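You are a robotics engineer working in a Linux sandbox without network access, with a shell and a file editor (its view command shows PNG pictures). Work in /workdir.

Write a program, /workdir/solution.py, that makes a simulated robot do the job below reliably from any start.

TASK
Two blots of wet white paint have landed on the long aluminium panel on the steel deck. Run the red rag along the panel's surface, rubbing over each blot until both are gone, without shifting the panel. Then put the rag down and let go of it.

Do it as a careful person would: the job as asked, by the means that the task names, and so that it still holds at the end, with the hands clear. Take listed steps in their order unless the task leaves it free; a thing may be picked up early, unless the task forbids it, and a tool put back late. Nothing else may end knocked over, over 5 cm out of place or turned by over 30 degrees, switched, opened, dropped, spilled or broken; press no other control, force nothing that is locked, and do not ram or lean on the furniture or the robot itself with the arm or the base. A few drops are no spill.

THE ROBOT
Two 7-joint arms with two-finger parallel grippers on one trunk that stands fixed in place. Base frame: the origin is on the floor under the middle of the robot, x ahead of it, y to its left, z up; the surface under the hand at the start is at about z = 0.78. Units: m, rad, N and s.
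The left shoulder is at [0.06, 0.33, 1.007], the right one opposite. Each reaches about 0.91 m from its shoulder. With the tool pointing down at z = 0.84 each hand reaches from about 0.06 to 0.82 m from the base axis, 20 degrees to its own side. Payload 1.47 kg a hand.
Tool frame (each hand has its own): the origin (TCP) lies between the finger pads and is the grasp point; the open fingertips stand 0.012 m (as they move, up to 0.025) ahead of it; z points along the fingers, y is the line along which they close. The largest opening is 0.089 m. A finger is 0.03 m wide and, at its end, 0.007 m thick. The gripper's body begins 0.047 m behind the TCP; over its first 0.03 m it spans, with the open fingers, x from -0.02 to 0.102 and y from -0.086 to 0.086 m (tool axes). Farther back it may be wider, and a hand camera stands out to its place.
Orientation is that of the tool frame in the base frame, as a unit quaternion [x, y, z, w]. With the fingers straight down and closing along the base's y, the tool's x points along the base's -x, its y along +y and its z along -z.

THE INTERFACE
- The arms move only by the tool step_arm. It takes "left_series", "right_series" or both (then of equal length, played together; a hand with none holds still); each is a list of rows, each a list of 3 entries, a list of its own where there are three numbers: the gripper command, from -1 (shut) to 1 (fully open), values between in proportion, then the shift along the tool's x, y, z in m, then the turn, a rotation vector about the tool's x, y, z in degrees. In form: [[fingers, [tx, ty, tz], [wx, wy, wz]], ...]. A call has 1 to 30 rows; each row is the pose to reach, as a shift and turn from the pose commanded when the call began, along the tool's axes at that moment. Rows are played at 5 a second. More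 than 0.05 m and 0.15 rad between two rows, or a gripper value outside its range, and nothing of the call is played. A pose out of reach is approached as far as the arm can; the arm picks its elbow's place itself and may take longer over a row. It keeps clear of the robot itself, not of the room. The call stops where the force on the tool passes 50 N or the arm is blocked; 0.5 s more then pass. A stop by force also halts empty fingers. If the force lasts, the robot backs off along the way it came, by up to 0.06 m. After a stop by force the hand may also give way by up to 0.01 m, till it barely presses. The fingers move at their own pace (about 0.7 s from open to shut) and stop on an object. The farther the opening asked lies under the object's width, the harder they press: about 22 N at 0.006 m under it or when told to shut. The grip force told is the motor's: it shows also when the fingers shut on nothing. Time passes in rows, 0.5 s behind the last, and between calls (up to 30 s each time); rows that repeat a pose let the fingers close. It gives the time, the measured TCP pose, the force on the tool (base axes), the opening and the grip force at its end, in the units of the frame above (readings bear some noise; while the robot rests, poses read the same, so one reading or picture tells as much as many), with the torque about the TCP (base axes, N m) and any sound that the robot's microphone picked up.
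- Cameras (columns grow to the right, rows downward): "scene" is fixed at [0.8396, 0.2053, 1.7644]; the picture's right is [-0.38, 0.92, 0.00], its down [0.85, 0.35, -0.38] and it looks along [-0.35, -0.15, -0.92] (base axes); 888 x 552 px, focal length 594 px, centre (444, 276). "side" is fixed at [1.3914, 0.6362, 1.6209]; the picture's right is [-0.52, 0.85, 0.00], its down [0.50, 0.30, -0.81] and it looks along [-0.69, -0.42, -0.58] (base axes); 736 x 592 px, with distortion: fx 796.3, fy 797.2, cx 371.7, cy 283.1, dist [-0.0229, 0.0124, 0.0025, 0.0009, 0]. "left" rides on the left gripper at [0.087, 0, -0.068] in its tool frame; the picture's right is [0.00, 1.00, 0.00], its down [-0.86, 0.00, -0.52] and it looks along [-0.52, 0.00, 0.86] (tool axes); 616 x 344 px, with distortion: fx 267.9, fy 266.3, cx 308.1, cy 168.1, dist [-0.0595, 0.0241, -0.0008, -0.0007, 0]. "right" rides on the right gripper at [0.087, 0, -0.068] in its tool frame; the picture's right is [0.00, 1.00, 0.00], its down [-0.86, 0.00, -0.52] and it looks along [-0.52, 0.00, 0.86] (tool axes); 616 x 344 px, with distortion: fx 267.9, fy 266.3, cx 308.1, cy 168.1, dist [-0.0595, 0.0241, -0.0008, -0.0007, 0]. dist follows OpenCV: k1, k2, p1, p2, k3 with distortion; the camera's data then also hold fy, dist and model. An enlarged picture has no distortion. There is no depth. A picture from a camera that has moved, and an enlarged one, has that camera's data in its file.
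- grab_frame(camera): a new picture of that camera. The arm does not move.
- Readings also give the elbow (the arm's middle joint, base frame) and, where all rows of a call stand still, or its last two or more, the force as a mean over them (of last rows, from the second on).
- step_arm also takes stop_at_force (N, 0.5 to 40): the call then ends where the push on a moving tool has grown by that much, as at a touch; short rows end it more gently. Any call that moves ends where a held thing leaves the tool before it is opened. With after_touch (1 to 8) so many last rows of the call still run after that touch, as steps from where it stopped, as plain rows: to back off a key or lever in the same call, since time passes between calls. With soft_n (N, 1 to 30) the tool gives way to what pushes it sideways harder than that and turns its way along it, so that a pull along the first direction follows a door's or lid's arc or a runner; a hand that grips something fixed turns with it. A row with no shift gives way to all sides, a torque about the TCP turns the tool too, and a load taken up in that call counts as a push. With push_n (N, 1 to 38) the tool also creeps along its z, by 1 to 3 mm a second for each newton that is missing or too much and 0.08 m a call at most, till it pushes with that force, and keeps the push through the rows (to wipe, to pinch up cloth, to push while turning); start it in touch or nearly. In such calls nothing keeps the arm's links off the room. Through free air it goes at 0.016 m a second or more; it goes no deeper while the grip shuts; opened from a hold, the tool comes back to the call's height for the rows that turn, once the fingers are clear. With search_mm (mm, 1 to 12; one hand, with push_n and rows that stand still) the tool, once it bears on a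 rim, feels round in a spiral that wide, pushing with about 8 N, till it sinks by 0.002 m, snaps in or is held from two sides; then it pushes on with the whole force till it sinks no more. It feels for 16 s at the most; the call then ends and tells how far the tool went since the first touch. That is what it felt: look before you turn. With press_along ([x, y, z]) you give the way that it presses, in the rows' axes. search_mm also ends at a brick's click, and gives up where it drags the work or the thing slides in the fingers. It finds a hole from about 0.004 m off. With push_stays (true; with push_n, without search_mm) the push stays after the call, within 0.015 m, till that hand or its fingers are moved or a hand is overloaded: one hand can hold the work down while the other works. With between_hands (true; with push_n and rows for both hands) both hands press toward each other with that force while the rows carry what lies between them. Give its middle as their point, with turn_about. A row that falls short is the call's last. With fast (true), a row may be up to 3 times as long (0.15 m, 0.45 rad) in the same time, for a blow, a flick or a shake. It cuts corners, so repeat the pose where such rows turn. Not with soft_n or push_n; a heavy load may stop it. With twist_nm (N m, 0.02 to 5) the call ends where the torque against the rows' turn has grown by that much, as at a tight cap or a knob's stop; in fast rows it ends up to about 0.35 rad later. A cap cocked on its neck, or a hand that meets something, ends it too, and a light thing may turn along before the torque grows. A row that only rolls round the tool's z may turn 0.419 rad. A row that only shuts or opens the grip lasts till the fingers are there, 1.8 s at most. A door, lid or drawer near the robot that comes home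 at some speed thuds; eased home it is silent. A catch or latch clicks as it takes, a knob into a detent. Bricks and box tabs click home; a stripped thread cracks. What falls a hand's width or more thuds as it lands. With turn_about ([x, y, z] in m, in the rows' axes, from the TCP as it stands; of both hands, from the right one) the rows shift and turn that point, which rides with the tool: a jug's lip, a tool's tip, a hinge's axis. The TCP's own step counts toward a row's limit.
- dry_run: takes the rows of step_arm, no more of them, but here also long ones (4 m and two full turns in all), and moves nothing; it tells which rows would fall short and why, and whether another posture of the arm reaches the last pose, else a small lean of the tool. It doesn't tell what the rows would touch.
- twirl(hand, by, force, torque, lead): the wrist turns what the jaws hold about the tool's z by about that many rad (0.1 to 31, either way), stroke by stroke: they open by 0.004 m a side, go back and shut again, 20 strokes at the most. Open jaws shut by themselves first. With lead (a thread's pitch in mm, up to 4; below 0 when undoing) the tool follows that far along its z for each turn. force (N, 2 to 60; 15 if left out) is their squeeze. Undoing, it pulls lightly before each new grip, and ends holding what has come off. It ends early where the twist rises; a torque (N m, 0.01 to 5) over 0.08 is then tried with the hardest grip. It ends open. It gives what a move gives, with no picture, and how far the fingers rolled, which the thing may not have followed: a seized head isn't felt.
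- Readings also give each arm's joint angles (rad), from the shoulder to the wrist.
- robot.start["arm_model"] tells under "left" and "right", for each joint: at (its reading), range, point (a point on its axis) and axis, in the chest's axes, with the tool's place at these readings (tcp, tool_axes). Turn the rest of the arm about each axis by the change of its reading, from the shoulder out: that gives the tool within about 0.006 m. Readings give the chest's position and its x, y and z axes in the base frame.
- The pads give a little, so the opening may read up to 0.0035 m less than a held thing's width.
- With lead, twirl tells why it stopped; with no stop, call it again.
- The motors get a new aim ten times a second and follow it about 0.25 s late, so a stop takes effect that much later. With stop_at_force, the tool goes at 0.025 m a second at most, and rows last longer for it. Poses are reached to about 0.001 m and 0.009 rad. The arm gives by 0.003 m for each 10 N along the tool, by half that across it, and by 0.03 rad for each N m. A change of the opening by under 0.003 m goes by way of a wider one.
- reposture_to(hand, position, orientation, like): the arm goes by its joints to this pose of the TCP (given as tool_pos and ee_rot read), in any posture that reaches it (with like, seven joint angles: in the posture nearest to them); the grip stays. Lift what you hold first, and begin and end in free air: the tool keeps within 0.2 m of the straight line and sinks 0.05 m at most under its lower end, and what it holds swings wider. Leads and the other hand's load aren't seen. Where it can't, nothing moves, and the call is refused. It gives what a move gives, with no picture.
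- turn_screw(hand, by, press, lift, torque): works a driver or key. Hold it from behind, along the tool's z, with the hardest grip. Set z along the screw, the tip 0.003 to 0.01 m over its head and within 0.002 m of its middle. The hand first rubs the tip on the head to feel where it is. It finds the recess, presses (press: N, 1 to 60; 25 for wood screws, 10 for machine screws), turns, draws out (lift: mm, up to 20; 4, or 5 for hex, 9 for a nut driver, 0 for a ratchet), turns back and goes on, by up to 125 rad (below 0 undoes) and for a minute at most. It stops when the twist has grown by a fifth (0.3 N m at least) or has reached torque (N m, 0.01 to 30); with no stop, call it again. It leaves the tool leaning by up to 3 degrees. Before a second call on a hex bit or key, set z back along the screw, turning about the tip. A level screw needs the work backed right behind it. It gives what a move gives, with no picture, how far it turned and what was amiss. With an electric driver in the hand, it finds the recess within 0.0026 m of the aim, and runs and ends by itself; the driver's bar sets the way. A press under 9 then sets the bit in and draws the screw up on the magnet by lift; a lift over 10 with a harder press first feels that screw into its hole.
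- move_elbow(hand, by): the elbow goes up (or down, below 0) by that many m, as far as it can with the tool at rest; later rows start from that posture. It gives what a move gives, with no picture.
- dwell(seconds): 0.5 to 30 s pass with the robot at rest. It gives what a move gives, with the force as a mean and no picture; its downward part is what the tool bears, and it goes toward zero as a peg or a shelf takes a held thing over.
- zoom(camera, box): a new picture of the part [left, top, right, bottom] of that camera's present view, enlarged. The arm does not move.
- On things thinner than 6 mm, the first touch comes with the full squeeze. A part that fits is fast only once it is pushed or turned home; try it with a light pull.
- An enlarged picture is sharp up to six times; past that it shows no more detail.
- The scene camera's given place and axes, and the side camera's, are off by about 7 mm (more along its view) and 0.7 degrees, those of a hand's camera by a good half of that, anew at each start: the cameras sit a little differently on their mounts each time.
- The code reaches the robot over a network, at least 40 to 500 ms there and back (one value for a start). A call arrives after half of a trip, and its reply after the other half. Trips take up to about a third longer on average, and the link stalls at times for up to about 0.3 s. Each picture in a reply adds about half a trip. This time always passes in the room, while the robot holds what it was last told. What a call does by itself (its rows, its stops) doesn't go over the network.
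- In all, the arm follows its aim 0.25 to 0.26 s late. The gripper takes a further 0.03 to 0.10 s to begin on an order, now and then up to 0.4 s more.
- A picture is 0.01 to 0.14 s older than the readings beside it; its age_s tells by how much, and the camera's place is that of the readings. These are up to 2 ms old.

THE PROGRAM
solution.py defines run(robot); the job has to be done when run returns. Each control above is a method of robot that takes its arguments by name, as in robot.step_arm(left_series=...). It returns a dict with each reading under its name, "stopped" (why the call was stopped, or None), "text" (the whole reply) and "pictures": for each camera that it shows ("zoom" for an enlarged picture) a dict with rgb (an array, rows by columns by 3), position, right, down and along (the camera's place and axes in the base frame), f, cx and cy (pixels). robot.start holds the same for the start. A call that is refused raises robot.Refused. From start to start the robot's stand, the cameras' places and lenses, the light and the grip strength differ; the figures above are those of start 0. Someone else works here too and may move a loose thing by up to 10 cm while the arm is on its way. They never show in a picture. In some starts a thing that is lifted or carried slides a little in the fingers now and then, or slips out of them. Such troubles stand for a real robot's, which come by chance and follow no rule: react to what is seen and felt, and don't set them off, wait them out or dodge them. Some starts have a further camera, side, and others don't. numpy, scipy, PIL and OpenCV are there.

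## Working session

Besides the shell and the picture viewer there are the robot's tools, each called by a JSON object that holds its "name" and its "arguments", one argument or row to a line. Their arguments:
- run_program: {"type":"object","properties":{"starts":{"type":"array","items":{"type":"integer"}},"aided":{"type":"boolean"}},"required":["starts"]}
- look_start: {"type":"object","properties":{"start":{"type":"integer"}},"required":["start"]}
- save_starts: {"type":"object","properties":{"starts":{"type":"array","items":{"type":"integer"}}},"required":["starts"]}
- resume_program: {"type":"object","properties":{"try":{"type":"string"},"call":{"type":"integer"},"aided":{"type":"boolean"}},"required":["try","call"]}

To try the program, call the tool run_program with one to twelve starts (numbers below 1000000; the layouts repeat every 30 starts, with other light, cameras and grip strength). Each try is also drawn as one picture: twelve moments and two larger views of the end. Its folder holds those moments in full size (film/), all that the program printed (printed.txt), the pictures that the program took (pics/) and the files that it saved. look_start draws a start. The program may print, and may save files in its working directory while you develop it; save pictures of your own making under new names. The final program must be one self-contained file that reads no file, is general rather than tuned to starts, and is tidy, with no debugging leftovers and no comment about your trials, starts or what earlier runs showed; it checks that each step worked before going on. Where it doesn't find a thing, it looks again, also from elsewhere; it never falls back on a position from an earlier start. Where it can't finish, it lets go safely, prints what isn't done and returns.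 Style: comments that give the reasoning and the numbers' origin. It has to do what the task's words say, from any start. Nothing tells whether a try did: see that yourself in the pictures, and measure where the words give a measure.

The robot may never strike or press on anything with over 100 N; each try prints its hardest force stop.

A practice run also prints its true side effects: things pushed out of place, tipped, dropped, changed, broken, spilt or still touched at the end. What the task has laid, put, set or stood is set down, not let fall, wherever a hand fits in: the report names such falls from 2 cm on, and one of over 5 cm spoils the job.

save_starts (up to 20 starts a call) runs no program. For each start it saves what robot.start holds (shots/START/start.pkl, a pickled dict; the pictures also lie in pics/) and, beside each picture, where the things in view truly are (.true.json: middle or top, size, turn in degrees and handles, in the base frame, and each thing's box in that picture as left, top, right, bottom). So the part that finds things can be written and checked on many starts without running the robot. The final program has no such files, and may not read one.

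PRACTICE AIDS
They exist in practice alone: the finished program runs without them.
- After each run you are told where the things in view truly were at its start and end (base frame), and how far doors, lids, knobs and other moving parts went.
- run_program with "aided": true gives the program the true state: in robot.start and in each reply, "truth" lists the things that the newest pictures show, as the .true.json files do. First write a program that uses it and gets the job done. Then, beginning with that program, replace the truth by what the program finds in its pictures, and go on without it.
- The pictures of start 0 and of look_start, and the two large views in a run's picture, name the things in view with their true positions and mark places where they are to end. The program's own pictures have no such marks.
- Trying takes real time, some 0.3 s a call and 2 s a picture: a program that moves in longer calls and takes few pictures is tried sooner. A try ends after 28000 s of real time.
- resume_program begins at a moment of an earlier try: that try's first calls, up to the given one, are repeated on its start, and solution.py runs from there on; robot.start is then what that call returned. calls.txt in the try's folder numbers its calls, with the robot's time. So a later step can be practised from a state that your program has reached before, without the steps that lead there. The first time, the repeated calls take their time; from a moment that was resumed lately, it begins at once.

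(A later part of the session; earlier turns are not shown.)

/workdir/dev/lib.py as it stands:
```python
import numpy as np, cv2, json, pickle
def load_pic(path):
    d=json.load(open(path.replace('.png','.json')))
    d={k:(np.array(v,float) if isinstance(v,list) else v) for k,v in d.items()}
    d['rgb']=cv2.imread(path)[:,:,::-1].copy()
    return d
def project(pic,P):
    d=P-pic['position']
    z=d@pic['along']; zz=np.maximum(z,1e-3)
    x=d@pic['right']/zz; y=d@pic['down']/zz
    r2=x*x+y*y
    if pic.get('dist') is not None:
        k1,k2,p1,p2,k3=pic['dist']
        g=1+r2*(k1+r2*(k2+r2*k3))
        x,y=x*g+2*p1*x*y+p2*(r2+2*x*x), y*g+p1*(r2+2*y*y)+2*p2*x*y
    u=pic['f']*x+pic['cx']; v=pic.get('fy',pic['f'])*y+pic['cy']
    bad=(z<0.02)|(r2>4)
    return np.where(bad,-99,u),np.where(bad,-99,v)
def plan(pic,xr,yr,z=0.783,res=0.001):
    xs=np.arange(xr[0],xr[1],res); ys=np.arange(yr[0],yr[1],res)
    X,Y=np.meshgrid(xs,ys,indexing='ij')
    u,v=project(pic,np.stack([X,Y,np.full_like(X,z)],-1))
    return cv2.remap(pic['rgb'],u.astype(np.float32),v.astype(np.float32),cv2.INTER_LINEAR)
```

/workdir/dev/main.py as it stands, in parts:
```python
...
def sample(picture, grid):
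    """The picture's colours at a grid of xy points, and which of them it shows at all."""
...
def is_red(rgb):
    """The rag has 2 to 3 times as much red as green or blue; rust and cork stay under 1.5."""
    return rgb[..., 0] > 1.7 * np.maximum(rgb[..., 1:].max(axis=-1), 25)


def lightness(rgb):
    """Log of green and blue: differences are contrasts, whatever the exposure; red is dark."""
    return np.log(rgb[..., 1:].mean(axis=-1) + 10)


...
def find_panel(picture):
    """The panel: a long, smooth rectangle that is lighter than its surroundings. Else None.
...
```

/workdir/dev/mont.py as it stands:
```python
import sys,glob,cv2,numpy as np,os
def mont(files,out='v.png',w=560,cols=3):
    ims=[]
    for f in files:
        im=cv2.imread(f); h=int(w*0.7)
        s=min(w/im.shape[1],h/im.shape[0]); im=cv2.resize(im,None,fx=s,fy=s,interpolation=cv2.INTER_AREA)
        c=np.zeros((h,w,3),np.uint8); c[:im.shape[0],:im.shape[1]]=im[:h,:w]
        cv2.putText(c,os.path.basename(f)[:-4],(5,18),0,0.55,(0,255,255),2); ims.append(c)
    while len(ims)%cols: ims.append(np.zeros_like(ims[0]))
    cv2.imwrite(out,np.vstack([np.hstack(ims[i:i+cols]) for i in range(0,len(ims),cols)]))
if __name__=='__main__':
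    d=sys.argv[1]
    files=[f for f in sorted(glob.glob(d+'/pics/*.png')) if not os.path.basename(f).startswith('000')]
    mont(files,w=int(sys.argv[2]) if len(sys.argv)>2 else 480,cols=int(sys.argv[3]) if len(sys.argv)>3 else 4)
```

View /workdir/v.png

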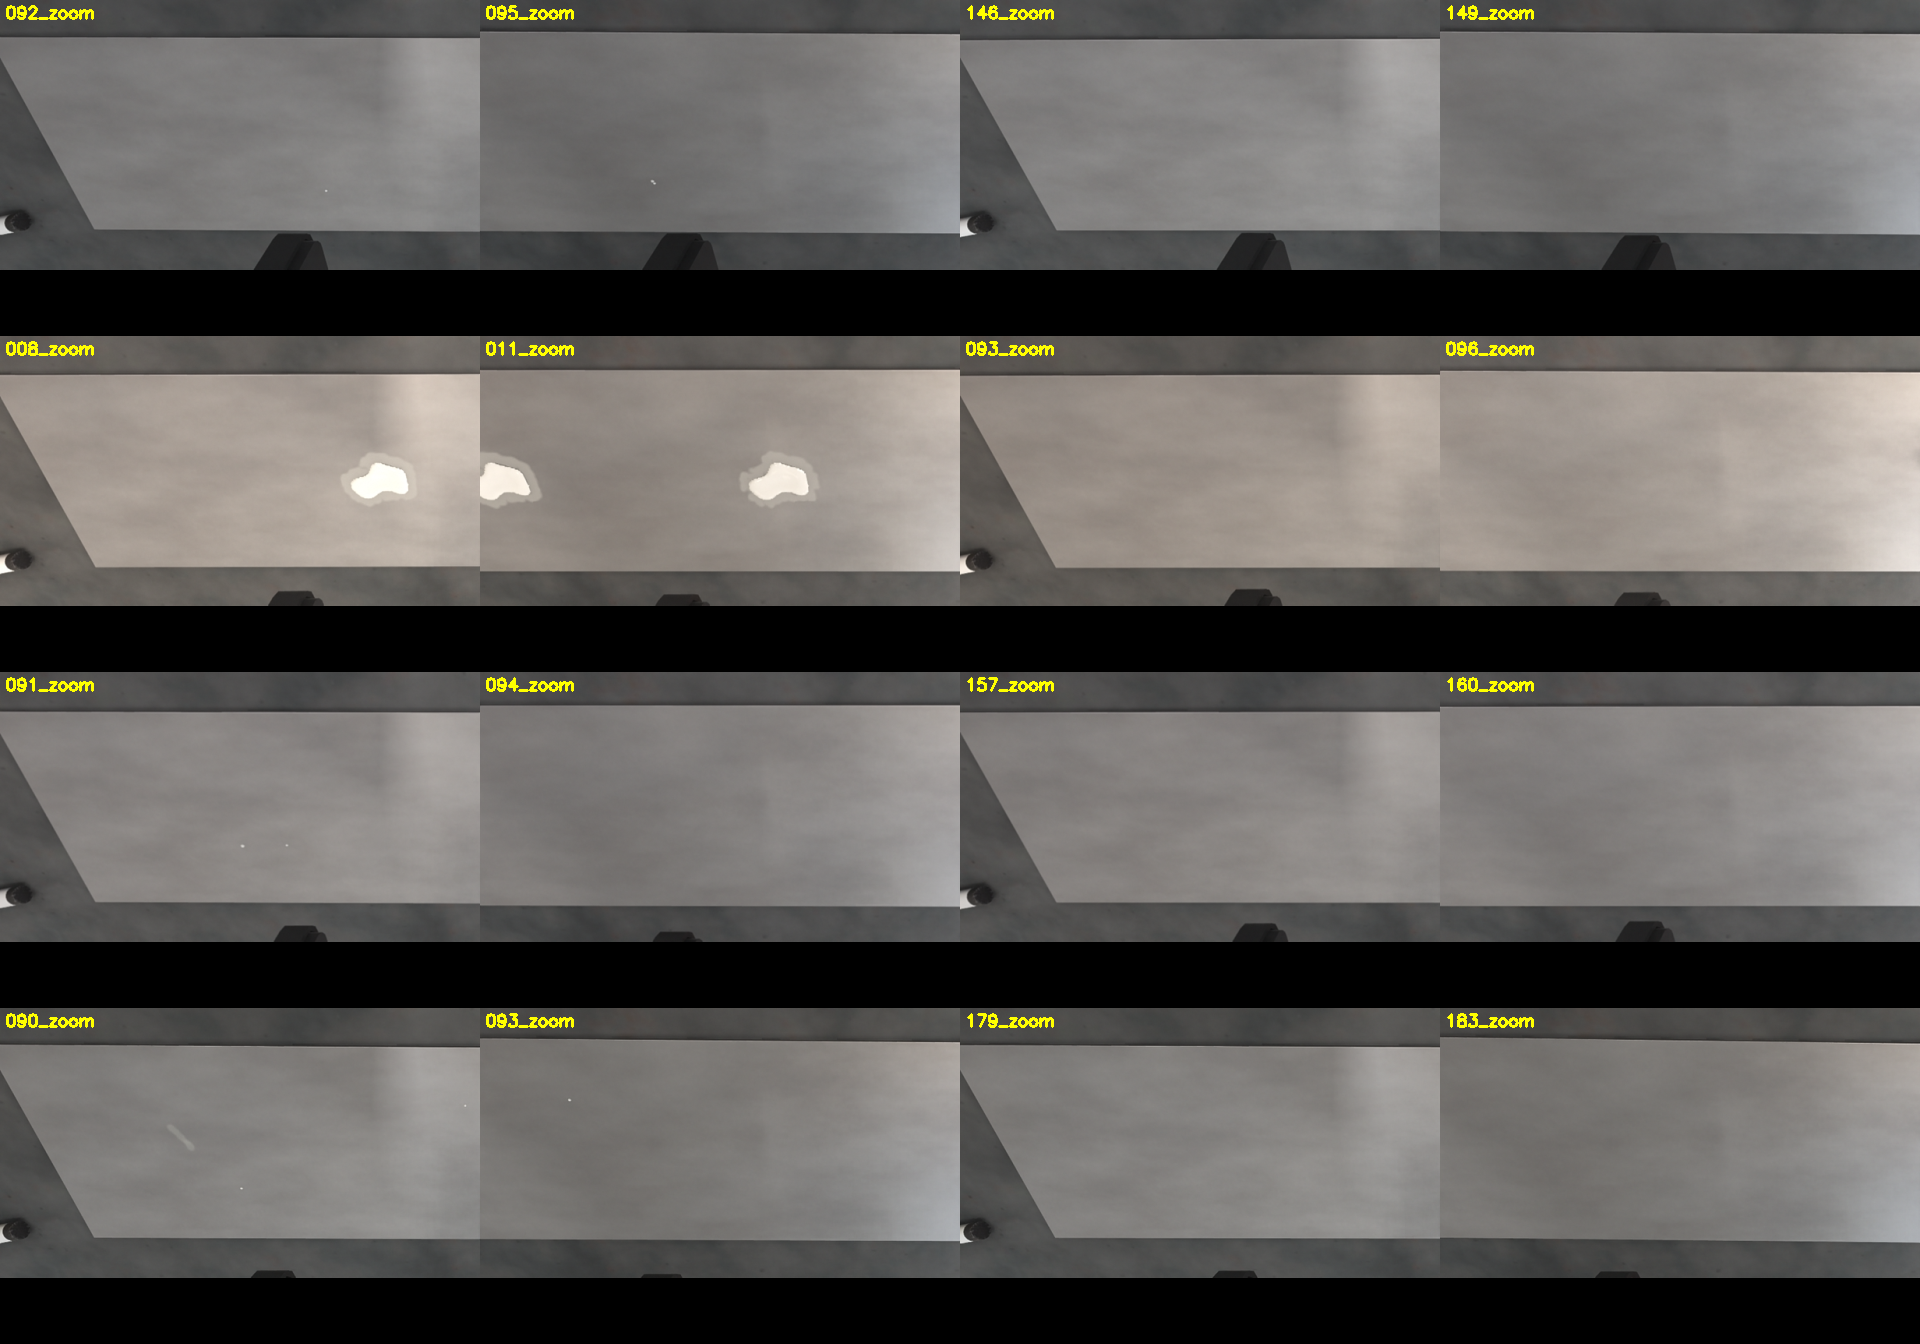

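View /workdir/runs/009_start23/film.png

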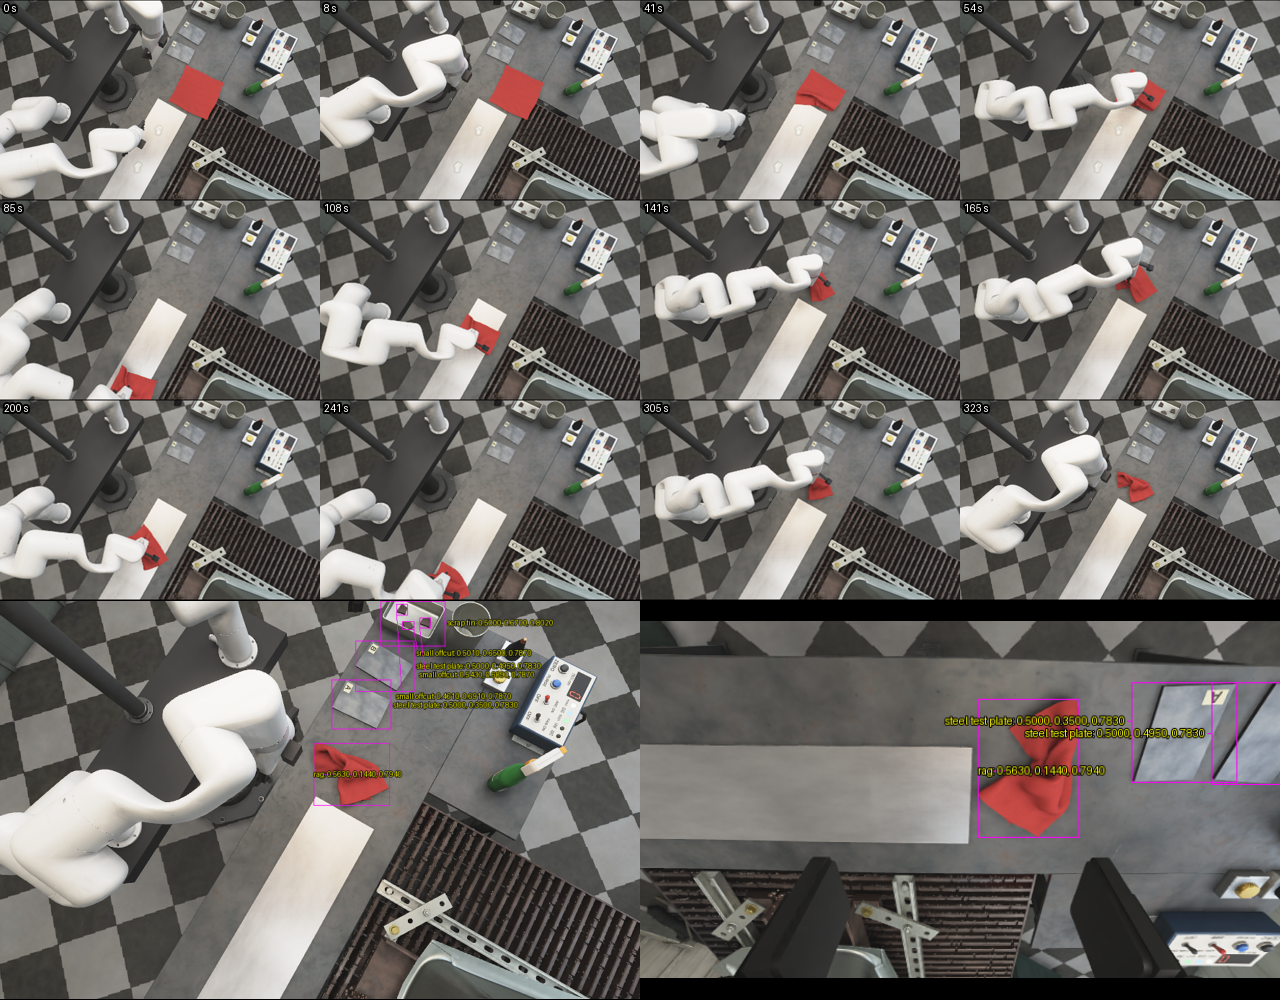

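```bash
cd /workdir && ls runs/009_start23 runs/009_start23/film runs/009_start23/pics | head -90; cut -c1-120 runs/009_start23/printed.txt | head -100
```

```text
runs/009_start23:
calls.txt
film
film.png
pics
printed.txt
solution.py

runs/009_start23/film:
00_0s.png
01_8s.png
02_41s.png
03_54s.png
04_85s.png
05_108s.png
06_141s.png
07_165s.png
08_200s.png
09_241s.png
10_305s.png
11_323s.png

runs/009_start23/pics:
000_left.json
000_left.png
000_right.json
000_right.png
000_scene.json
000_scene.png
000_side.json
000_side.png
001_scene.json
001_scene.png
004_right.json
004_right.png
007_right.json
007_right.png
008_zoom.json
008_zoom.png
010_right.json
010_right.png
011_zoom.json
011_zoom.png
012_scene.json
012_scene.png
015_left.json
015_left.png
018_left.json
018_left.png
031_scene.json
031_scene.png
033_right.json
033_right.png
037_right.json
037_right.png
043_scene.json
043_scene.png
087_right.json
087_right.png
089_right.json
089_right.png
090_zoom.json
090_zoom.png
092_right.json
092_right.png
093_zoom.json
093_zoom.png
094_scene.json
094_scene.png
096_right.json
096_right.png
100_right.json
100_right.png
106_scene.json
106_scene.png
176_right.json
176_right.png
178_right.json
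178_right.png
179_zoom.json
179_zoom.png
182_right.json
182_right.png
183_zoom.json
183_zoom.png
184_scene.json
184_scene.png
#1 grab_frame {'camera': 'scene'}
#2 t=2.4 l n=7 {} p=[0.3979, 0.4316, 1.1211] F=[0.6, -0.2, 0.2] w=0.0887 ff=0.0  
#3 t=4.0 r n=5 {} p=[0.4655, -0.1813, 1.1218] F=[-0.6, -1.0, 0.3] w=0.0892 ff=0.0  
#4 grab_frame {'camera': 'right'}
#5 t=5.2 r n=1 {} p=[0.4517, -0.2091, 1.1185] F=[-0.6, -0.5, -0.6] w=0.0892 ff=0.1  
#6 grab_frame {'camera': 'right'}
#7 zoom {'camera': 'right', 'box': [46, 116, 273, 217]}
#8 t=7.4 r n=6 {} p=[0.4556, 0.0186, 1.1201] F=[1.5, -0.2, 0.1] w=0.0892 ff=0.0  
#9 grab_frame {'camera': 'right'}
#10 zoom {'camera': 'right', 'box': [93, 115, 313, 218]}
#11 grab_frame {'camera': 'scene'}
#12 t=10.3 r n=7 {} p=[0.4201, -0.2191, 1.1182] F=[-0.2, -0.4, -1.4] w=0.0892 ff=0.1  
#13 t=12.8 l n=9 {} p=[0.5948, 0.1742, 1.0604] F=[-0.1, 0.1, -0.1] w=0.0887 ff=0.0  
#14 grab_frame {'camera': 'left'}
#15 t=15.4 l n=5 {} p=[0.6817, 0.1517, 0.9004] F=[-0.4, -0.4, 0.2] w=0.0579 ff=0.0  
#16 grab_frame {'camera': 'left'}
#17 t=17.2 l n=4 {} p=[0.6812, 0.1534, 0.8402] F=[0.2, 0.1, -1.1] w=0.0579 ff=0.0  
#18 t=19.8 l n=13 {'stop_at_force': 3} p=[0.6828, 0.1536, 0.8058] F=[-0.2, -0.9, 0.9] w=0.0579 ff=0.3 stopped in row 10 
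#19 t=27.8 l n=7 {'push_n': 6} p=[0.6831, 0.1526, 0.8088] F=[-0.3, 0.3, 5.6] w=0.0082 ff=12.5  
#20 t=29.2 l n=4 {} p=[0.6818, 0.1537, 0.8493] F=[0.9, 0.2, -0.6] w=0.006 ff=8.3  
#21 t=32.0 l n=7 {} p=[0.5948, 0.1047, 0.848] F=[0.4, -0.4, -0.5] w=0.006 ff=8.2  
#22 t=34.5 l n=14 {'stop_at_force': 3} p=[0.595, 0.1047, 0.8135] F=[1.0, -0.6, 2.1] w=0.006 ff=7.7 stopped in row 9 (lef
#23 t=35.5 l n=2 {} p=[0.594, 0.1042, 0.8138] F=[-0.2, -0.8, 0.6] w=0.058 ff=0.0  
#24 t=37.1 l n=5 {} p=[0.5935, 0.1063, 0.9001] F=[-0.7, -0.2, -0.7] w=0.058 ff=0.0  
#25 t=40.7 l n=11 {} p=[0.4015, 0.4293, 1.1182] F=[0.3, 0.4, -0.1] w=0.0888 ff=0.0  
#26 grab_frame {'camera': 'scene'}
#27 t=43.5 r n=9 {} p=[0.4786, 0.1022, 1.0602] F=[-0.2, 0.4, 0.0] w=0.0892 ff=0.1  
#28 grab_frame {'camera': 'right'}
#29 t=48.9 r n=22 {} p=[0.5802, 0.1, 0.9192] F=[-0.1, -1.4, 0.6] w=0.0579 ff=0.1  
#30 t=50.1 r n=3 {} p=[0.592, 0.105, 0.9016] F=[-0.4, -0.2, -0.2] w=0.0579 ff=0.1  
#31 grab_frame {'camera': 'right'}
#32 t=51.8 r n=4 {} p=[0.5917, 0.1033, 0.8408] F=[-1.1, -0.6, -0.2] w=0.0579 ff=0.1  
#33 t=54.2 r n=13 {'stop_at_force': 3} p=[0.5925, 0.1042, 0.8056] F=[0.2, -0.9, 1.8] w=0.0579 ff=0.2 stopped in row 9 (r
#34 t=57.4 r n=7 {'push_n': 6} p=[0.5932, 0.1045, 0.8084] F=[0.0, 0.4, 6.7] w=0.0071 ff=25.7  
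#35 t=58.8 r n=4 {} p=[0.5914, 0.1032, 0.8492] F=[-0.5, -0.5, 0.8] w=0.0071 ff=25.1  
#36 grab_frame {'camera': 'scene'}
#37 t=61.2 r n=8 {} p=[0.6176, -0.0039, 0.8502] F=[-0.2, -0.5, -0.1] w=0.0071 ff=25.6  
#38 t=63.7 r n=15 {'stop_at_force': 3} p=[0.6186, -0.0042, 0.8186] F=[-0.3, 0.6, 1.6] w=0.0071 ff=25.7 stopped in row 9 
#39 t=68.7 r n=22 {'push_n': 5} p=[0.6173, -0.1336, 0.8167] F=[0.1, 1.2, 6.5] w=0.0071 ff=25.4  
#40 t=73.7 r n=22 {'push_n': 5} p=[0.6169, -0.2667, 0.8166] F=[0.4, 1.1, 5.3] w=0.0071 ff=25.2  
#41 t=78.7 r n=22 {'push_n': 5} p=[0.6157, -0.398, 0.8165] F=[0.4, 1.2, 4.9] w=0.0071 ff=25.3  
#42 t=80.5 r n=6 {'push_n': 5} p=[0.6157, -0.4346, 0.8169] F=[0.4, 2.0, 4.6] w=0.0071 ff=25.2  
#43 t=81.8 r n=3 {} p=[0.6147, -0.4353, 0.8441] F=[-0.2, -0.1, -0.5] w=0.0071 ff=25.3  
#44 t=83.2 r n=4 {} p=[0.6298, -0.4834, 0.8448] F=[0.5, -0.3, 0.6] w=0.0071 ff=25.0  
#45 t=85.3 r n=13 {'stop_at_force': 3} p=[0.6302, -0.484, 0.8173] F=[0.3, -0.1, 1.6] w=0.0071 ff=25.5 stopped in row 8 (
#46 t=90.3 r n=22 {'push_n': 5} p=[0.6306, -0.3093, 0.8158] F=[0.2, -2.1, 6.0] w=0.0071 ff=24.7  
#47 t=95.4 r n=22 {'push_n': 5} p=[0.6304, -0.1339, 0.8159] F=[-0.7, -2.3, 4.2] w=0.0071 ff=24.7  
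#48 t=98.0 r n=10 {'push_n': 5} p=[0.6311, -0.0554, 0.8158] F=[-1.3, -1.5, 5.4] w=0.0071 ff=24.5  
#49 t=99.3 r n=3 {} p=[0.6319, -0.0558, 0.8433] F=[0.2, 0.0, -0.3] w=0.0071 ff=25.0  
#50 t=100.9 r n=4 {} p=[0.603, -0.0052, 0.842] F=[0.5, -0.9, -0.8] w=0.0071 ff=24.9  
#51 t=103.0 r n=13 {'stop_at_force': 3} p=[0.6027, -0.0037, 0.8167] F=[0.1, -0.3, 2.0] w=0.0071 ff=25.0 stopped in row 8
#52 t=108.1 r n=22 {'push_n': 5} p=[0.6027, -0.1793, 0.8146] F=[-0.1, 1.0, 6.0] w=0.0071 ff=25.4  
#53 t=113.1 r n=22 {'push_n': 5} p=[0.6014, -0.3536, 0.8146] F=[-0.3, 1.3, 5.3] w=0.0071 ff=24.8  
#54 t=115.7 r n=10 {'push_n': 5} p=[0.6013, -0.4341, 0.8147] F=[-0.6, 1.5, 5.7] w=0.0071 ff=24.8  
#55 t=116.9 r n=3 {} p=[0.6017, -0.4351, 0.8422] F=[1.0, -0.2, -0.2] w=0.0071 ff=25.1  
#56 t=118.3 r n=4 {} p=[0.6142, -0.4826, 0.8419] F=[0.0, 1.5, 0.3] w=0.0071 ff=24.6  
#57 t=120.4 r n=13 {'stop_at_force': 3} p=[0.6152, -0.4835, 0.8172] F=[0.3, -0.5, 0.6] w=0.0071 ff=24.8 stopped in row 7
#58 t=125.4 r n=22 {'push_n': 5} p=[0.6168, -0.31, 0.816] F=[0.0, -1.0, 4.9] w=0.0071 ff=24.4  
#59 t=130.4 r n=22 {'push_n': 5} p=[0.6166, -0.1336, 0.8162] F=[0.1, -0.6, 4.6] w=0.0071 ff=25.2  
#60 t=133.0 r n=10 {'push_n': 5} p=[0.6176, -0.0557, 0.8159] F=[-0.4, -2.1, 4.9] w=0.0071 ff=25.0  
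#61 t=134.2 r n=3 {} p=[0.6165, -0.0534, 0.8438] F=[-0.2, 0.4, -1.2] w=0.0071 ff=24.2  
#62 t=138.1 r n=16 {} p=[0.5382, 0.1646, 0.8452] F=[-0.3, 0.0, 0.1] w=0.0071 ff=24.5  
#63 t=140.5 r n=14 {'stop_at_force': 3} p=[0.5388, 0.1632, 0.8137] F=[0.6, -0.4, 2.3] w=0.0071 ff=25.0 stopped in row 9 
#64 t=142.0 r n=2 {} p=[0.5381, 0.1627, 0.8132] F=[0.2, 0.1, 0.7] w=0.0577 ff=0.1  
#65 t=143.6 r n=5 {} p=[0.5383, 0.1632, 0.8988] F=[1.0, -1.3, -0.8] w=0.0577 ff=0.1  
#66 t=148.7 r n=22 {} p=[0.4647, -0.1616, 1.0936] F=[0.4, -0.7, -1.4] w=0.0886 ff=0.0  
#67 t=149.9 r n=3 {} p=[0.4519, -0.2059, 1.1205] F=[0.5, 0.0, -1.3] w=0.0886 ff=0.1  
#68 reposture_to {'hand': 'right', 'position': [0.45202419125472515, -0.2068591048295412, 1.12], 'like': [-0.984, 0.661,
#69 grab_frame {'camera': 'right'}
#70 t=153.8 r n=1 {} p=[0.4531, -0.207, 1.12] F=[0.2, -0.5, 0.2] w=0.0886 ff=0.1  
#71 grab_frame {'camera': 'right'}
#72 zoom {'camera': 'right', 'box': [48, 115, 273, 217]}
#73 t=156.0 r n=6 {} p=[0.4511, 0.0158, 1.1212] F=[0.6, -0.6, 0.0] w=0.0886 ff=0.1  
#74 grab_frame {'camera': 'right'}
#75 zoom {'camera': 'right', 'box': [94, 116, 312, 218]}
#76 grab_frame {'camera': 'scene'}
#77 t=158.8 r n=4 {} p=[0.4293, 0.1443, 1.0591] F=[0.5, -0.9, 0.4] w=0.0886 ff=0.1  
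#78 grab_frame {'camera': 'right'}
#79 t=164.8 r n=22 {} p=[0.5204, 0.1686, 0.9221] F=[-0.4, -0.1, -0.2] w=0.0578 ff=0.0  
#80 t=166.2 r n=3 {} p=[0.5315, 0.173, 0.9] F=[0.0, -0.4, 0.2] w=0.0578 ff=0.0  
#81 grab_frame {'camera': 'right'}
#82 t=167.7 r n=3 {} p=[0.5312, 0.1712, 0.8399] F=[-1.0, -0.9, 0.5] w=0.0578 ff=0.0  
#83 t=169.9 r n=12 {'stop_at_force': 3} p=[0.5315, 0.173, 0.8105] F=[0.1, 0.7, 2.2] w=0.0581 ff=0.2 stopped in row 8 (ri
#84 t=173.3 r n=7 {'push_n': 6} p=[0.5324, 0.1728, 0.8129] F=[0.4, -0.7, 6.6] w=0.009 ff=27.7  
#85 t=174.7 r n=4 {} p=[0.5327, 0.1734, 0.8535] F=[-0.4, -0.3, -1.0] w=0.009 ff=27.6  
#86 grab_frame {'camera': 'scene'}
#87 t=179.9 r n=22 {} p=[0.5655, -0.1491, 0.8538] F=[-0.6, -0.3, -0.6] w=0.009 ff=27.6  
#88 t=181.2 r n=3 {} p=[0.5702, -0.1938, 0.8529] F=[-0.8, 0.2, -0.3] w=0.009 ff=27.8  
#89 t=183.6 r n=15 {'stop_at_force': 3} p=[0.5706, -0.1939, 0.8207] F=[0.7, -0.4, 1.5] w=0.0092 ff=27.6 stopped in row 9
#90 t=188.6 r n=22 {'push_n': 5} p=[0.5708, -0.3219, 0.8181] F=[-1.2, 1.9, 4.5] w=0.0092 ff=27.6  
#91 t=189.4 r n=1 {'push_n': 5} p=[0.5703, -0.3301, 0.819] F=[-0.1, -0.4, 3.1] w=0.0092 ff=27.8  
#92 t=190.6 r n=3 {} p=[0.5699, -0.3301, 0.8483] F=[0.8, 1.0, -1.3] w=0.0089 ff=28.2  
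#93 t=192.0 r n=4 {} p=[0.5821, -0.38, 0.848] F=[-0.7, -0.4, -0.4] w=0.0089 ff=27.6  
#94 t=194.2 r n=14 {'stop_at_force': 3} p=[0.5837, -0.38, 0.8197] F=[-0.2, -0.5, 1.8] w=0.0093 ff=27.5 stopped in row 8 
#95 t=198.4 r n=18 {'push_n': 5} p=[0.5832, -0.2429, 0.8177] F=[-0.4, -2.1, 4.8] w=0.0087 ff=27.7  
#96 t=199.7 r n=3 {} p=[0.5825, -0.2417, 0.8451] F=[-0.4, -0.9, 0.6] w=0.0087 ff=27.8  
#97 t=201.3 r n=4 {} p=[0.5595, -0.1936, 0.8454] F=[-0.5, -0.4, -0.4] w=0.0087 ff=27.5  
#98 t=203.2 r n=14 {'stop_at_force': 3} p=[0.5585, -0.194, 0.8255] F=[0.3, 0.3, 3.1] w=0.0087 ff=28.1 stopped in row 6 (
#99 t=207.2 r n=17 {'push_n': 5} p=[0.5592, -0.3287, 0.8236] F=[0.0, 1.8, 4.8] w=0.0087 ff=27.5  
#100 t=208.4 r n=3 {} p=[0.5582, -0.3297, 0.8505] F=[0.2, -0.8, 0.1] w=0.0087 ff=27.6  
```

```bash
cd /workdir && cat > dev/judge.py <<'E'
"""Per run: panel shift between first and last fixed-camera picture, and a montage of the end state."""
import sys,glob,os,re
sys.path.insert(0,'dev')
import numpy as np, cv2
from main import *
from lib import load_pic
def edge_offsets(pic,P):
    out=np.arange(-20,20.01,0.25)*0.001; res=[]
    for outward,size,span in ((P.along,P.length,P.width),(-P.along,P.length,P.width),(P.across,P.width,P.length),(-P.across,P.width,P.length)):
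        at=np.arange(-span/2+0.015,span/2-0.015,0.003); t=np.array([outward[1],-outward[0]])
        rgb,seen=sample(pic,P.centre+outward*size/2+at[:,None,None]*t+out[:,None]*outward)
        L=ndimage.gaussian_filter1d(np.exp(lightness(rgb)),6,axis=1,order=1)
        ok=seen.all(1)&~is_red(rgb)[:,60:110].any(1)&(-L.min(1)>0.8)
        res.append(np.where(ok,out[L.argmin(1)],np.nan))
    return res
rows=[]
for d in sys.argv[1:]:
    sc=sorted(glob.glob(d+'/pics/*_scene.png')); zs=sorted(glob.glob(d+'/pics/*_zoom.png')); rs=sorted(glob.glob(d+'/pics/*_right.png'))
    a,b=load_pic(sc[0]),load_pic(sc[-1])
    P=None
    for f in rs[1:4]:
        P=P or find_panel(load_pic(f))
    Q=find_panel(b) ; P=Q if Q is not None and Q.whole else P
    txt=[]
    for name,x,y in zip(('left','right','far','near'),edge_offsets(a,P),edge_offsets(b,P)):
        dd=(y-x)*1000; dd=dd[np.isfinite(dd)]
        txt.append(f'{name} {np.median(dd):+.2f}mm(n={len(dd)})' if len(dd)>5 else f'{name} hidden')
    last=open(d+'/printed.txt').read().strip().split('\n')[-1]
    print(os.path.basename(d),'| edges moved:',', '.join(txt),'| zooms',len(zs),'|',last[:60])
    ims=[]
    for f in zs[:1]+zs[-2:]+sc[-1:]:
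        im=cv2.imread(f); im=cv2.resize(im,(480,int(480*im.shape[0]/im.shape[1])),interpolation=cv2.INTER_AREA)
        c=np.zeros((300,480,3),np.uint8); c[:min(300,im.shape[0])]=im[:300]
        cv2.putText(c,os.path.basename(d)[4:]+' '+os.path.basename(f)[:-4],(5,18),0,0.55,(0,255,255),2); ims.append(c)
    rows.append(np.hstack(ims))
cv2.imwrite('v.png',np.vstack(rows))
E
python3 dev/judge.py runs/009*; for s in 20 21 22 23; do echo $s; grep -c "push_n': 6" runs/009_start$s/printed.txt; grep -v "stop_at_force" runs/009_start$s/printed.txt | grep -E "stopped|\[\'" | cut -c1-260; done
```

```text
009_start20 | edges moved: left +0.00mm(n=54), right hidden, far +0.00mm(n=167), near +0.00mm(n=185) | zooms 6 | Done: no paint is left to be seen, and the rag lies beside t
009_start21 | edges moved: left +0.00mm(n=41), right +0.00mm(n=54), far +0.00mm(n=214), near +0.00mm(n=214) | zooms 4 | Done: no paint is left to be seen, and the rag lies beside t
009_start22 | edges moved: left +0.00mm(n=54), right +0.00mm(n=54), far +0.00mm(n=214), near +0.00mm(n=75) | zooms 6 | Done: no paint is left to be seen, and the rag lies beside t
009_start23 | edges moved: left +0.00mm(n=55), right hidden, far +0.00mm(n=167), near +0.00mm(n=137) | zooms 6 | Done: no paint is left to be seen, and the rag lies beside t
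20
3
21
2
22
4
23
3
```

View /workdir/v.png

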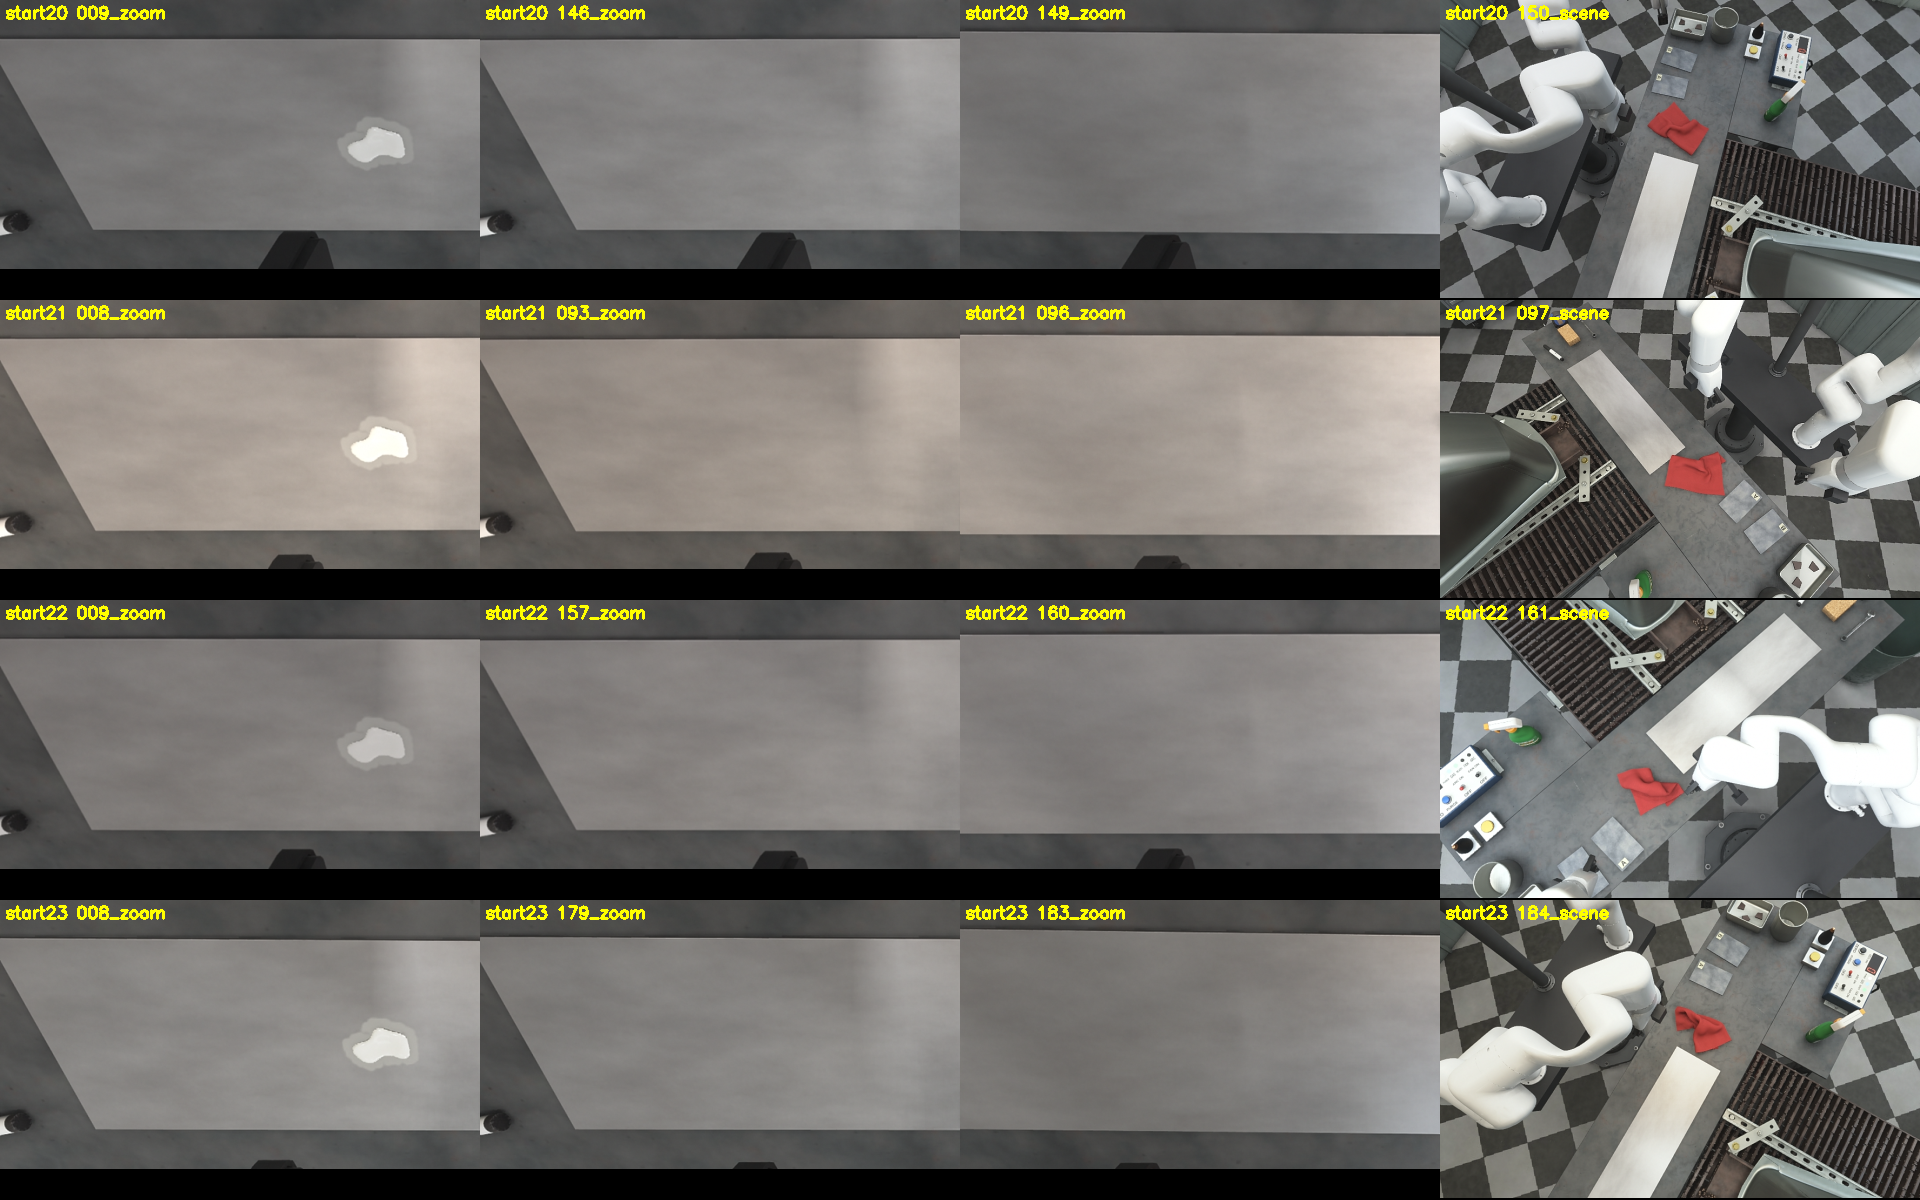

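```bash
cd /workdir && cut -c1-125 runs/009_start22/printed.txt | sed -n '12,42p;76,112p'
```

```text
#12 grab_frame {'camera': 'scene'}
#13 t=10.9 r n=6 {} p=[0.4179, -0.2196, 1.1198] F=[-0.7, 0.9, 0.8] w=0.0889 ff=0.0  
#14 t=13.2 l n=8 {} p=[0.5447, 0.201, 1.0606] F=[-0.3, 1.0, 0.2] w=0.0889 ff=0.1  
#15 grab_frame {'camera': 'left'}
#16 t=15.3 l n=5 {} p=[0.633, 0.1539, 0.898] F=[-0.7, -0.1, -1.7] w=0.0581 ff=0.0  
#17 grab_frame {'camera': 'left'}
#18 t=16.8 l n=3 {} p=[0.6353, 0.1526, 0.8412] F=[0.0, 0.6, 0.4] w=0.0581 ff=0.0  
#19 t=19.3 l n=13 {'stop_at_force': 3} p=[0.6356, 0.1504, 0.8058] F=[-0.2, -0.3, 1.2] w=0.0581 ff=0.4 stopped in row 9 (left 
#20 t=27.0 l n=7 {'push_n': 6} p=[0.6359, 0.1503, 0.8086] F=[0.2, 0.3, 6.0] w=0.0065 ff=12.2  
#21 t=28.4 l n=4 {} p=[0.6343, 0.1489, 0.85] F=[0.2, 0.4, -0.7] w=0.0058 ff=9.3  
#22 t=30.3 l n=6 {} p=[0.5716, 0.1061, 0.8501] F=[-0.1, 0.8, -0.8] w=0.0058 ff=9.0  
#23 t=33.1 l n=15 {'stop_at_force': 3} p=[0.573, 0.1056, 0.8101] F=[-0.5, 0.6, 1.7] w=0.0058 ff=8.8 stopped in row 11 (left h
#24 t=34.6 l n=2 {} p=[0.5717, 0.1044, 0.8101] F=[0.1, -0.1, 0.7] w=0.0577 ff=0.0  
#25 t=36.3 l n=5 {} p=[0.5725, 0.1066, 0.9013] F=[0.1, 0.5, 0.5] w=0.0577 ff=0.0  
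#26 t=39.2 l n=11 {} p=[0.3974, 0.4288, 1.1198] F=[0.1, 0.0, -0.3] w=0.0883 ff=0.1  
#27 grab_frame {'camera': 'scene'}
#28 t=42.0 r n=9 {} p=[0.4543, 0.1248, 1.0613] F=[-0.5, 0.4, 0.9] w=0.0889 ff=0.0  
#29 grab_frame {'camera': 'right'}
#30 t=47.3 r n=22 {} p=[0.5562, 0.1132, 0.9184] F=[0.3, 0.0, -0.5] w=0.058 ff=0.1  
#31 t=48.6 r n=3 {} p=[0.5696, 0.1136, 0.9008] F=[0.0, -0.3, 0.6] w=0.058 ff=0.0  
#32 grab_frame {'camera': 'right'}
#33 t=50.4 r n=4 {} p=[0.5701, 0.1147, 0.8397] F=[0.3, -1.0, -1.1] w=0.058 ff=0.0  
#34 t=52.8 r n=12 {'stop_at_force': 3} p=[0.5703, 0.1148, 0.806] F=[-0.2, 0.0, 2.2] w=0.058 ff=0.8 stopped in row 9 (right ha
#35 t=57.2 r n=7 {'push_n': 6} p=[0.5701, 0.1152, 0.8086] F=[-0.5, -0.8, 6.5] w=0.0064 ff=23.4  
#36 t=58.7 r n=4 {} p=[0.5689, 0.1151, 0.8506] F=[0.0, 0.3, 0.4] w=0.0064 ff=23.2  
#37 grab_frame {'camera': 'scene'}
#38 t=61.2 r n=8 {} p=[0.5691, 0.0031, 0.8493] F=[-0.8, -1.3, -0.8] w=0.0064 ff=23.1  
#39 t=63.6 r n=14 {'stop_at_force': 3} p=[0.5703, 0.0035, 0.8162] F=[0.2, -0.3, 2.0] w=0.0064 ff=22.7 stopped in row 9 (right
#40 t=68.7 r n=22 {'push_n': 5} p=[0.569, -0.1273, 0.8146] F=[0.3, 1.7, 4.1] w=0.0064 ff=22.6  
#41 t=73.8 r n=22 {'push_n': 5} p=[0.5686, -0.2584, 0.8145] F=[-0.1, 1.0, 3.5] w=0.0064 ff=23.0  
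#42 t=78.8 r n=22 {'push_n': 5} p=[0.5677, -0.3901, 0.8145] F=[-0.2, 1.7, 5.0] w=0.0064 ff=23.4  
#76 grab_frame {'camera': 'scene'}
#77 t=155.3 r n=6 {} p=[0.4223, -0.2192, 1.1151] F=[0.5, 0.5, -0.6] w=0.0889 ff=0.1  
#78 t=157.4 l n=7 {} p=[0.4519, 0.1734, 1.0628] F=[-0.2, 0.3, 0.6] w=0.0883 ff=0.0  
#79 grab_frame {'camera': 'left'}
#80 t=159.7 l n=6 {} p=[0.6045, 0.1236, 0.8963] F=[-0.2, -0.6, -0.3] w=0.0575 ff=0.0  
#81 grab_frame {'camera': 'left'}
#82 t=161.2 l n=3 {} p=[0.6068, 0.1233, 0.8403] F=[-0.5, -0.6, -0.9] w=0.0575 ff=0.1  
#83 t=163.7 l n=13 {'stop_at_force': 3} p=[0.6073, 0.1231, 0.8097] F=[1.0, 0.4, 2.4] w=0.0575 ff=0.3 stopped in row 9 (left h
#84 t=167.0 l n=7 {'push_n': 6} p=[0.6078, 0.122, 0.8116] F=[-0.8, 0.3, 6.4] w=0.0096 ff=27.8  
#85 t=168.4 l n=4 {} p=[0.6058, 0.1233, 0.8521] F=[-0.2, 0.5, -0.3] w=0.0094 ff=27.9  
#86 t=169.7 l n=3 {} p=[0.5727, 0.1044, 0.8528] F=[1.2, 0.1, 0.2] w=0.0094 ff=27.7  
#87 t=172.3 l n=15 {'stop_at_force': 3} p=[0.5717, 0.1032, 0.8179] F=[0.9, 0.5, 2.1] w=0.0094 ff=27.5 stopped in row 10 (left
#88 t=173.4 l n=2 {} p=[0.571, 0.1033, 0.8184] F=[0.4, -0.1, 0.2] w=0.0577 ff=0.2  
#89 t=175.1 l n=5 {} p=[0.5719, 0.1046, 0.8974] F=[-0.7, 0.2, -0.4] w=0.0577 ff=0.0  
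#90 t=178.7 l n=11 {} p=[0.4013, 0.433, 1.1203] F=[0.1, -0.1, 0.1] w=0.0888 ff=0.1  
#91 grab_frame {'camera': 'scene'}
#92 t=181.6 r n=10 {} p=[0.4197, 0.1498, 1.0605] F=[0.4, -0.6, 0.3] w=0.0889 ff=0.0  
#93 grab_frame {'camera': 'right'}
#94 t=187.0 r n=22 {} p=[0.5509, 0.1126, 0.9191] F=[0.1, 0.0, 0.1] w=0.0581 ff=0.0  
#95 t=188.3 r n=3 {} p=[0.5674, 0.107, 0.8997] F=[0.5, 0.3, 0.0] w=0.0581 ff=0.0  
#96 grab_frame {'camera': 'right'}
#97 t=189.8 r n=3 {} p=[0.5657, 0.1092, 0.8382] F=[-0.1, 0.7, 0.2] w=0.0581 ff=0.0  
#98 t=192.0 r n=12 {'stop_at_force': 3} p=[0.5675, 0.1061, 0.8119] F=[0.3, -0.2, 1.8] w=0.0581 ff=0.0 stopped in row 8 (right
#99 t=195.2 r n=7 {'push_n': 6} p=[0.5678, 0.1072, 0.8134] F=[1.6, 0.1, 6.0] w=0.011 ff=28.2  
#100 t=196.7 r n=4 {} p=[0.5676, 0.1058, 0.8533] F=[0.1, -0.7, -0.3] w=0.0104 ff=27.4  
#101 grab_frame {'camera': 'scene'}
#102 t=202.0 r n=22 {} p=[0.5898, -0.2211, 0.8561] F=[0.0, -0.5, -0.5] w=0.0104 ff=27.1  
#103 t=204.3 r n=8 {} p=[0.5985, -0.3362, 0.8539] F=[0.1, 0.1, 0.1] w=0.0104 ff=28.0  
#104 t=206.5 r n=15 {'stop_at_force': 3} p=[0.5996, -0.3395, 0.8253] F=[0.2, -0.8, 2.0] w=0.0104 ff=28.0 stopped in row 8 (ri
#105 t=211.6 r n=22 {'push_n': 5} p=[0.5984, -0.4704, 0.8229] F=[-1.2, 1.1, 4.1] w=0.0104 ff=28.3  
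#106 t=213.6 r n=7 {'push_n': 5} p=[0.5979, -0.5118, 0.8232] F=[0.9, 1.2, 4.6] w=0.0104 ff=29.1  
#107 t=214.9 r n=3 {} p=[0.5971, -0.5124, 0.8506] F=[-0.2, 0.6, -0.4] w=0.0104 ff=27.8  
#108 t=216.4 r n=4 {} p=[0.6104, -0.562, 0.8525] F=[0.3, 0.2, -0.8] w=0.0104 ff=27.8  
#109 t=218.6 r n=15 {'stop_at_force': 3} p=[0.6118, -0.5628, 0.8252] F=[0.4, 0.0, 1.6] w=0.0104 ff=28.0 stopped in row 8 (rig
#110 t=223.6 r n=22 {'push_n': 5} p=[0.6122, -0.3895, 0.8231] F=[0.7, -1.7, 4.1] w=0.0104 ff=27.7  
#111 t=225.0 r n=3 {} p=[0.6112, -0.3892, 0.8498] F=[0.5, 0.2, 0.4] w=0.0104 ff=27.6  
#112 t=226.4 r n=4 {} p=[0.5874, -0.3404, 0.8493] F=[-0.5, -0.2, -0.1] w=0.0104 ff=27.8  
```

```bash
cd /workdir && python3 - <<'E'
import sys,glob
sys.path.insert(0,'dev')
from mont import mont
fs=[f for f in sorted(glob.glob('runs/009_start22/pics/*.png')) if 'zoom' not in f]
print([f[-13:] for f in fs])
mont(fs[8:-5],w=400,cols=5)
E
```

```text
['/000_left.png', '000_right.png', '000_scene.png', '/000_side.png', '001_scene.png', '/002_side.png', '005_right.png', '008_right.png', '011_right.png', '013_scene.png', '/016_left.png', '/019_left.png', '032_scene.png', '034_right.png', '038_right.png', '045_scene.png', '088_right.png', '090_right.png', '093_right.png', '095_scene.png', '/098_left.png', '/100_left.png', '112_scene.png', '114_right.png', '118_right.png', '123_scene.png', '154_right.png', '156_right.png', '159_right.png', '161_scene.png']
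```

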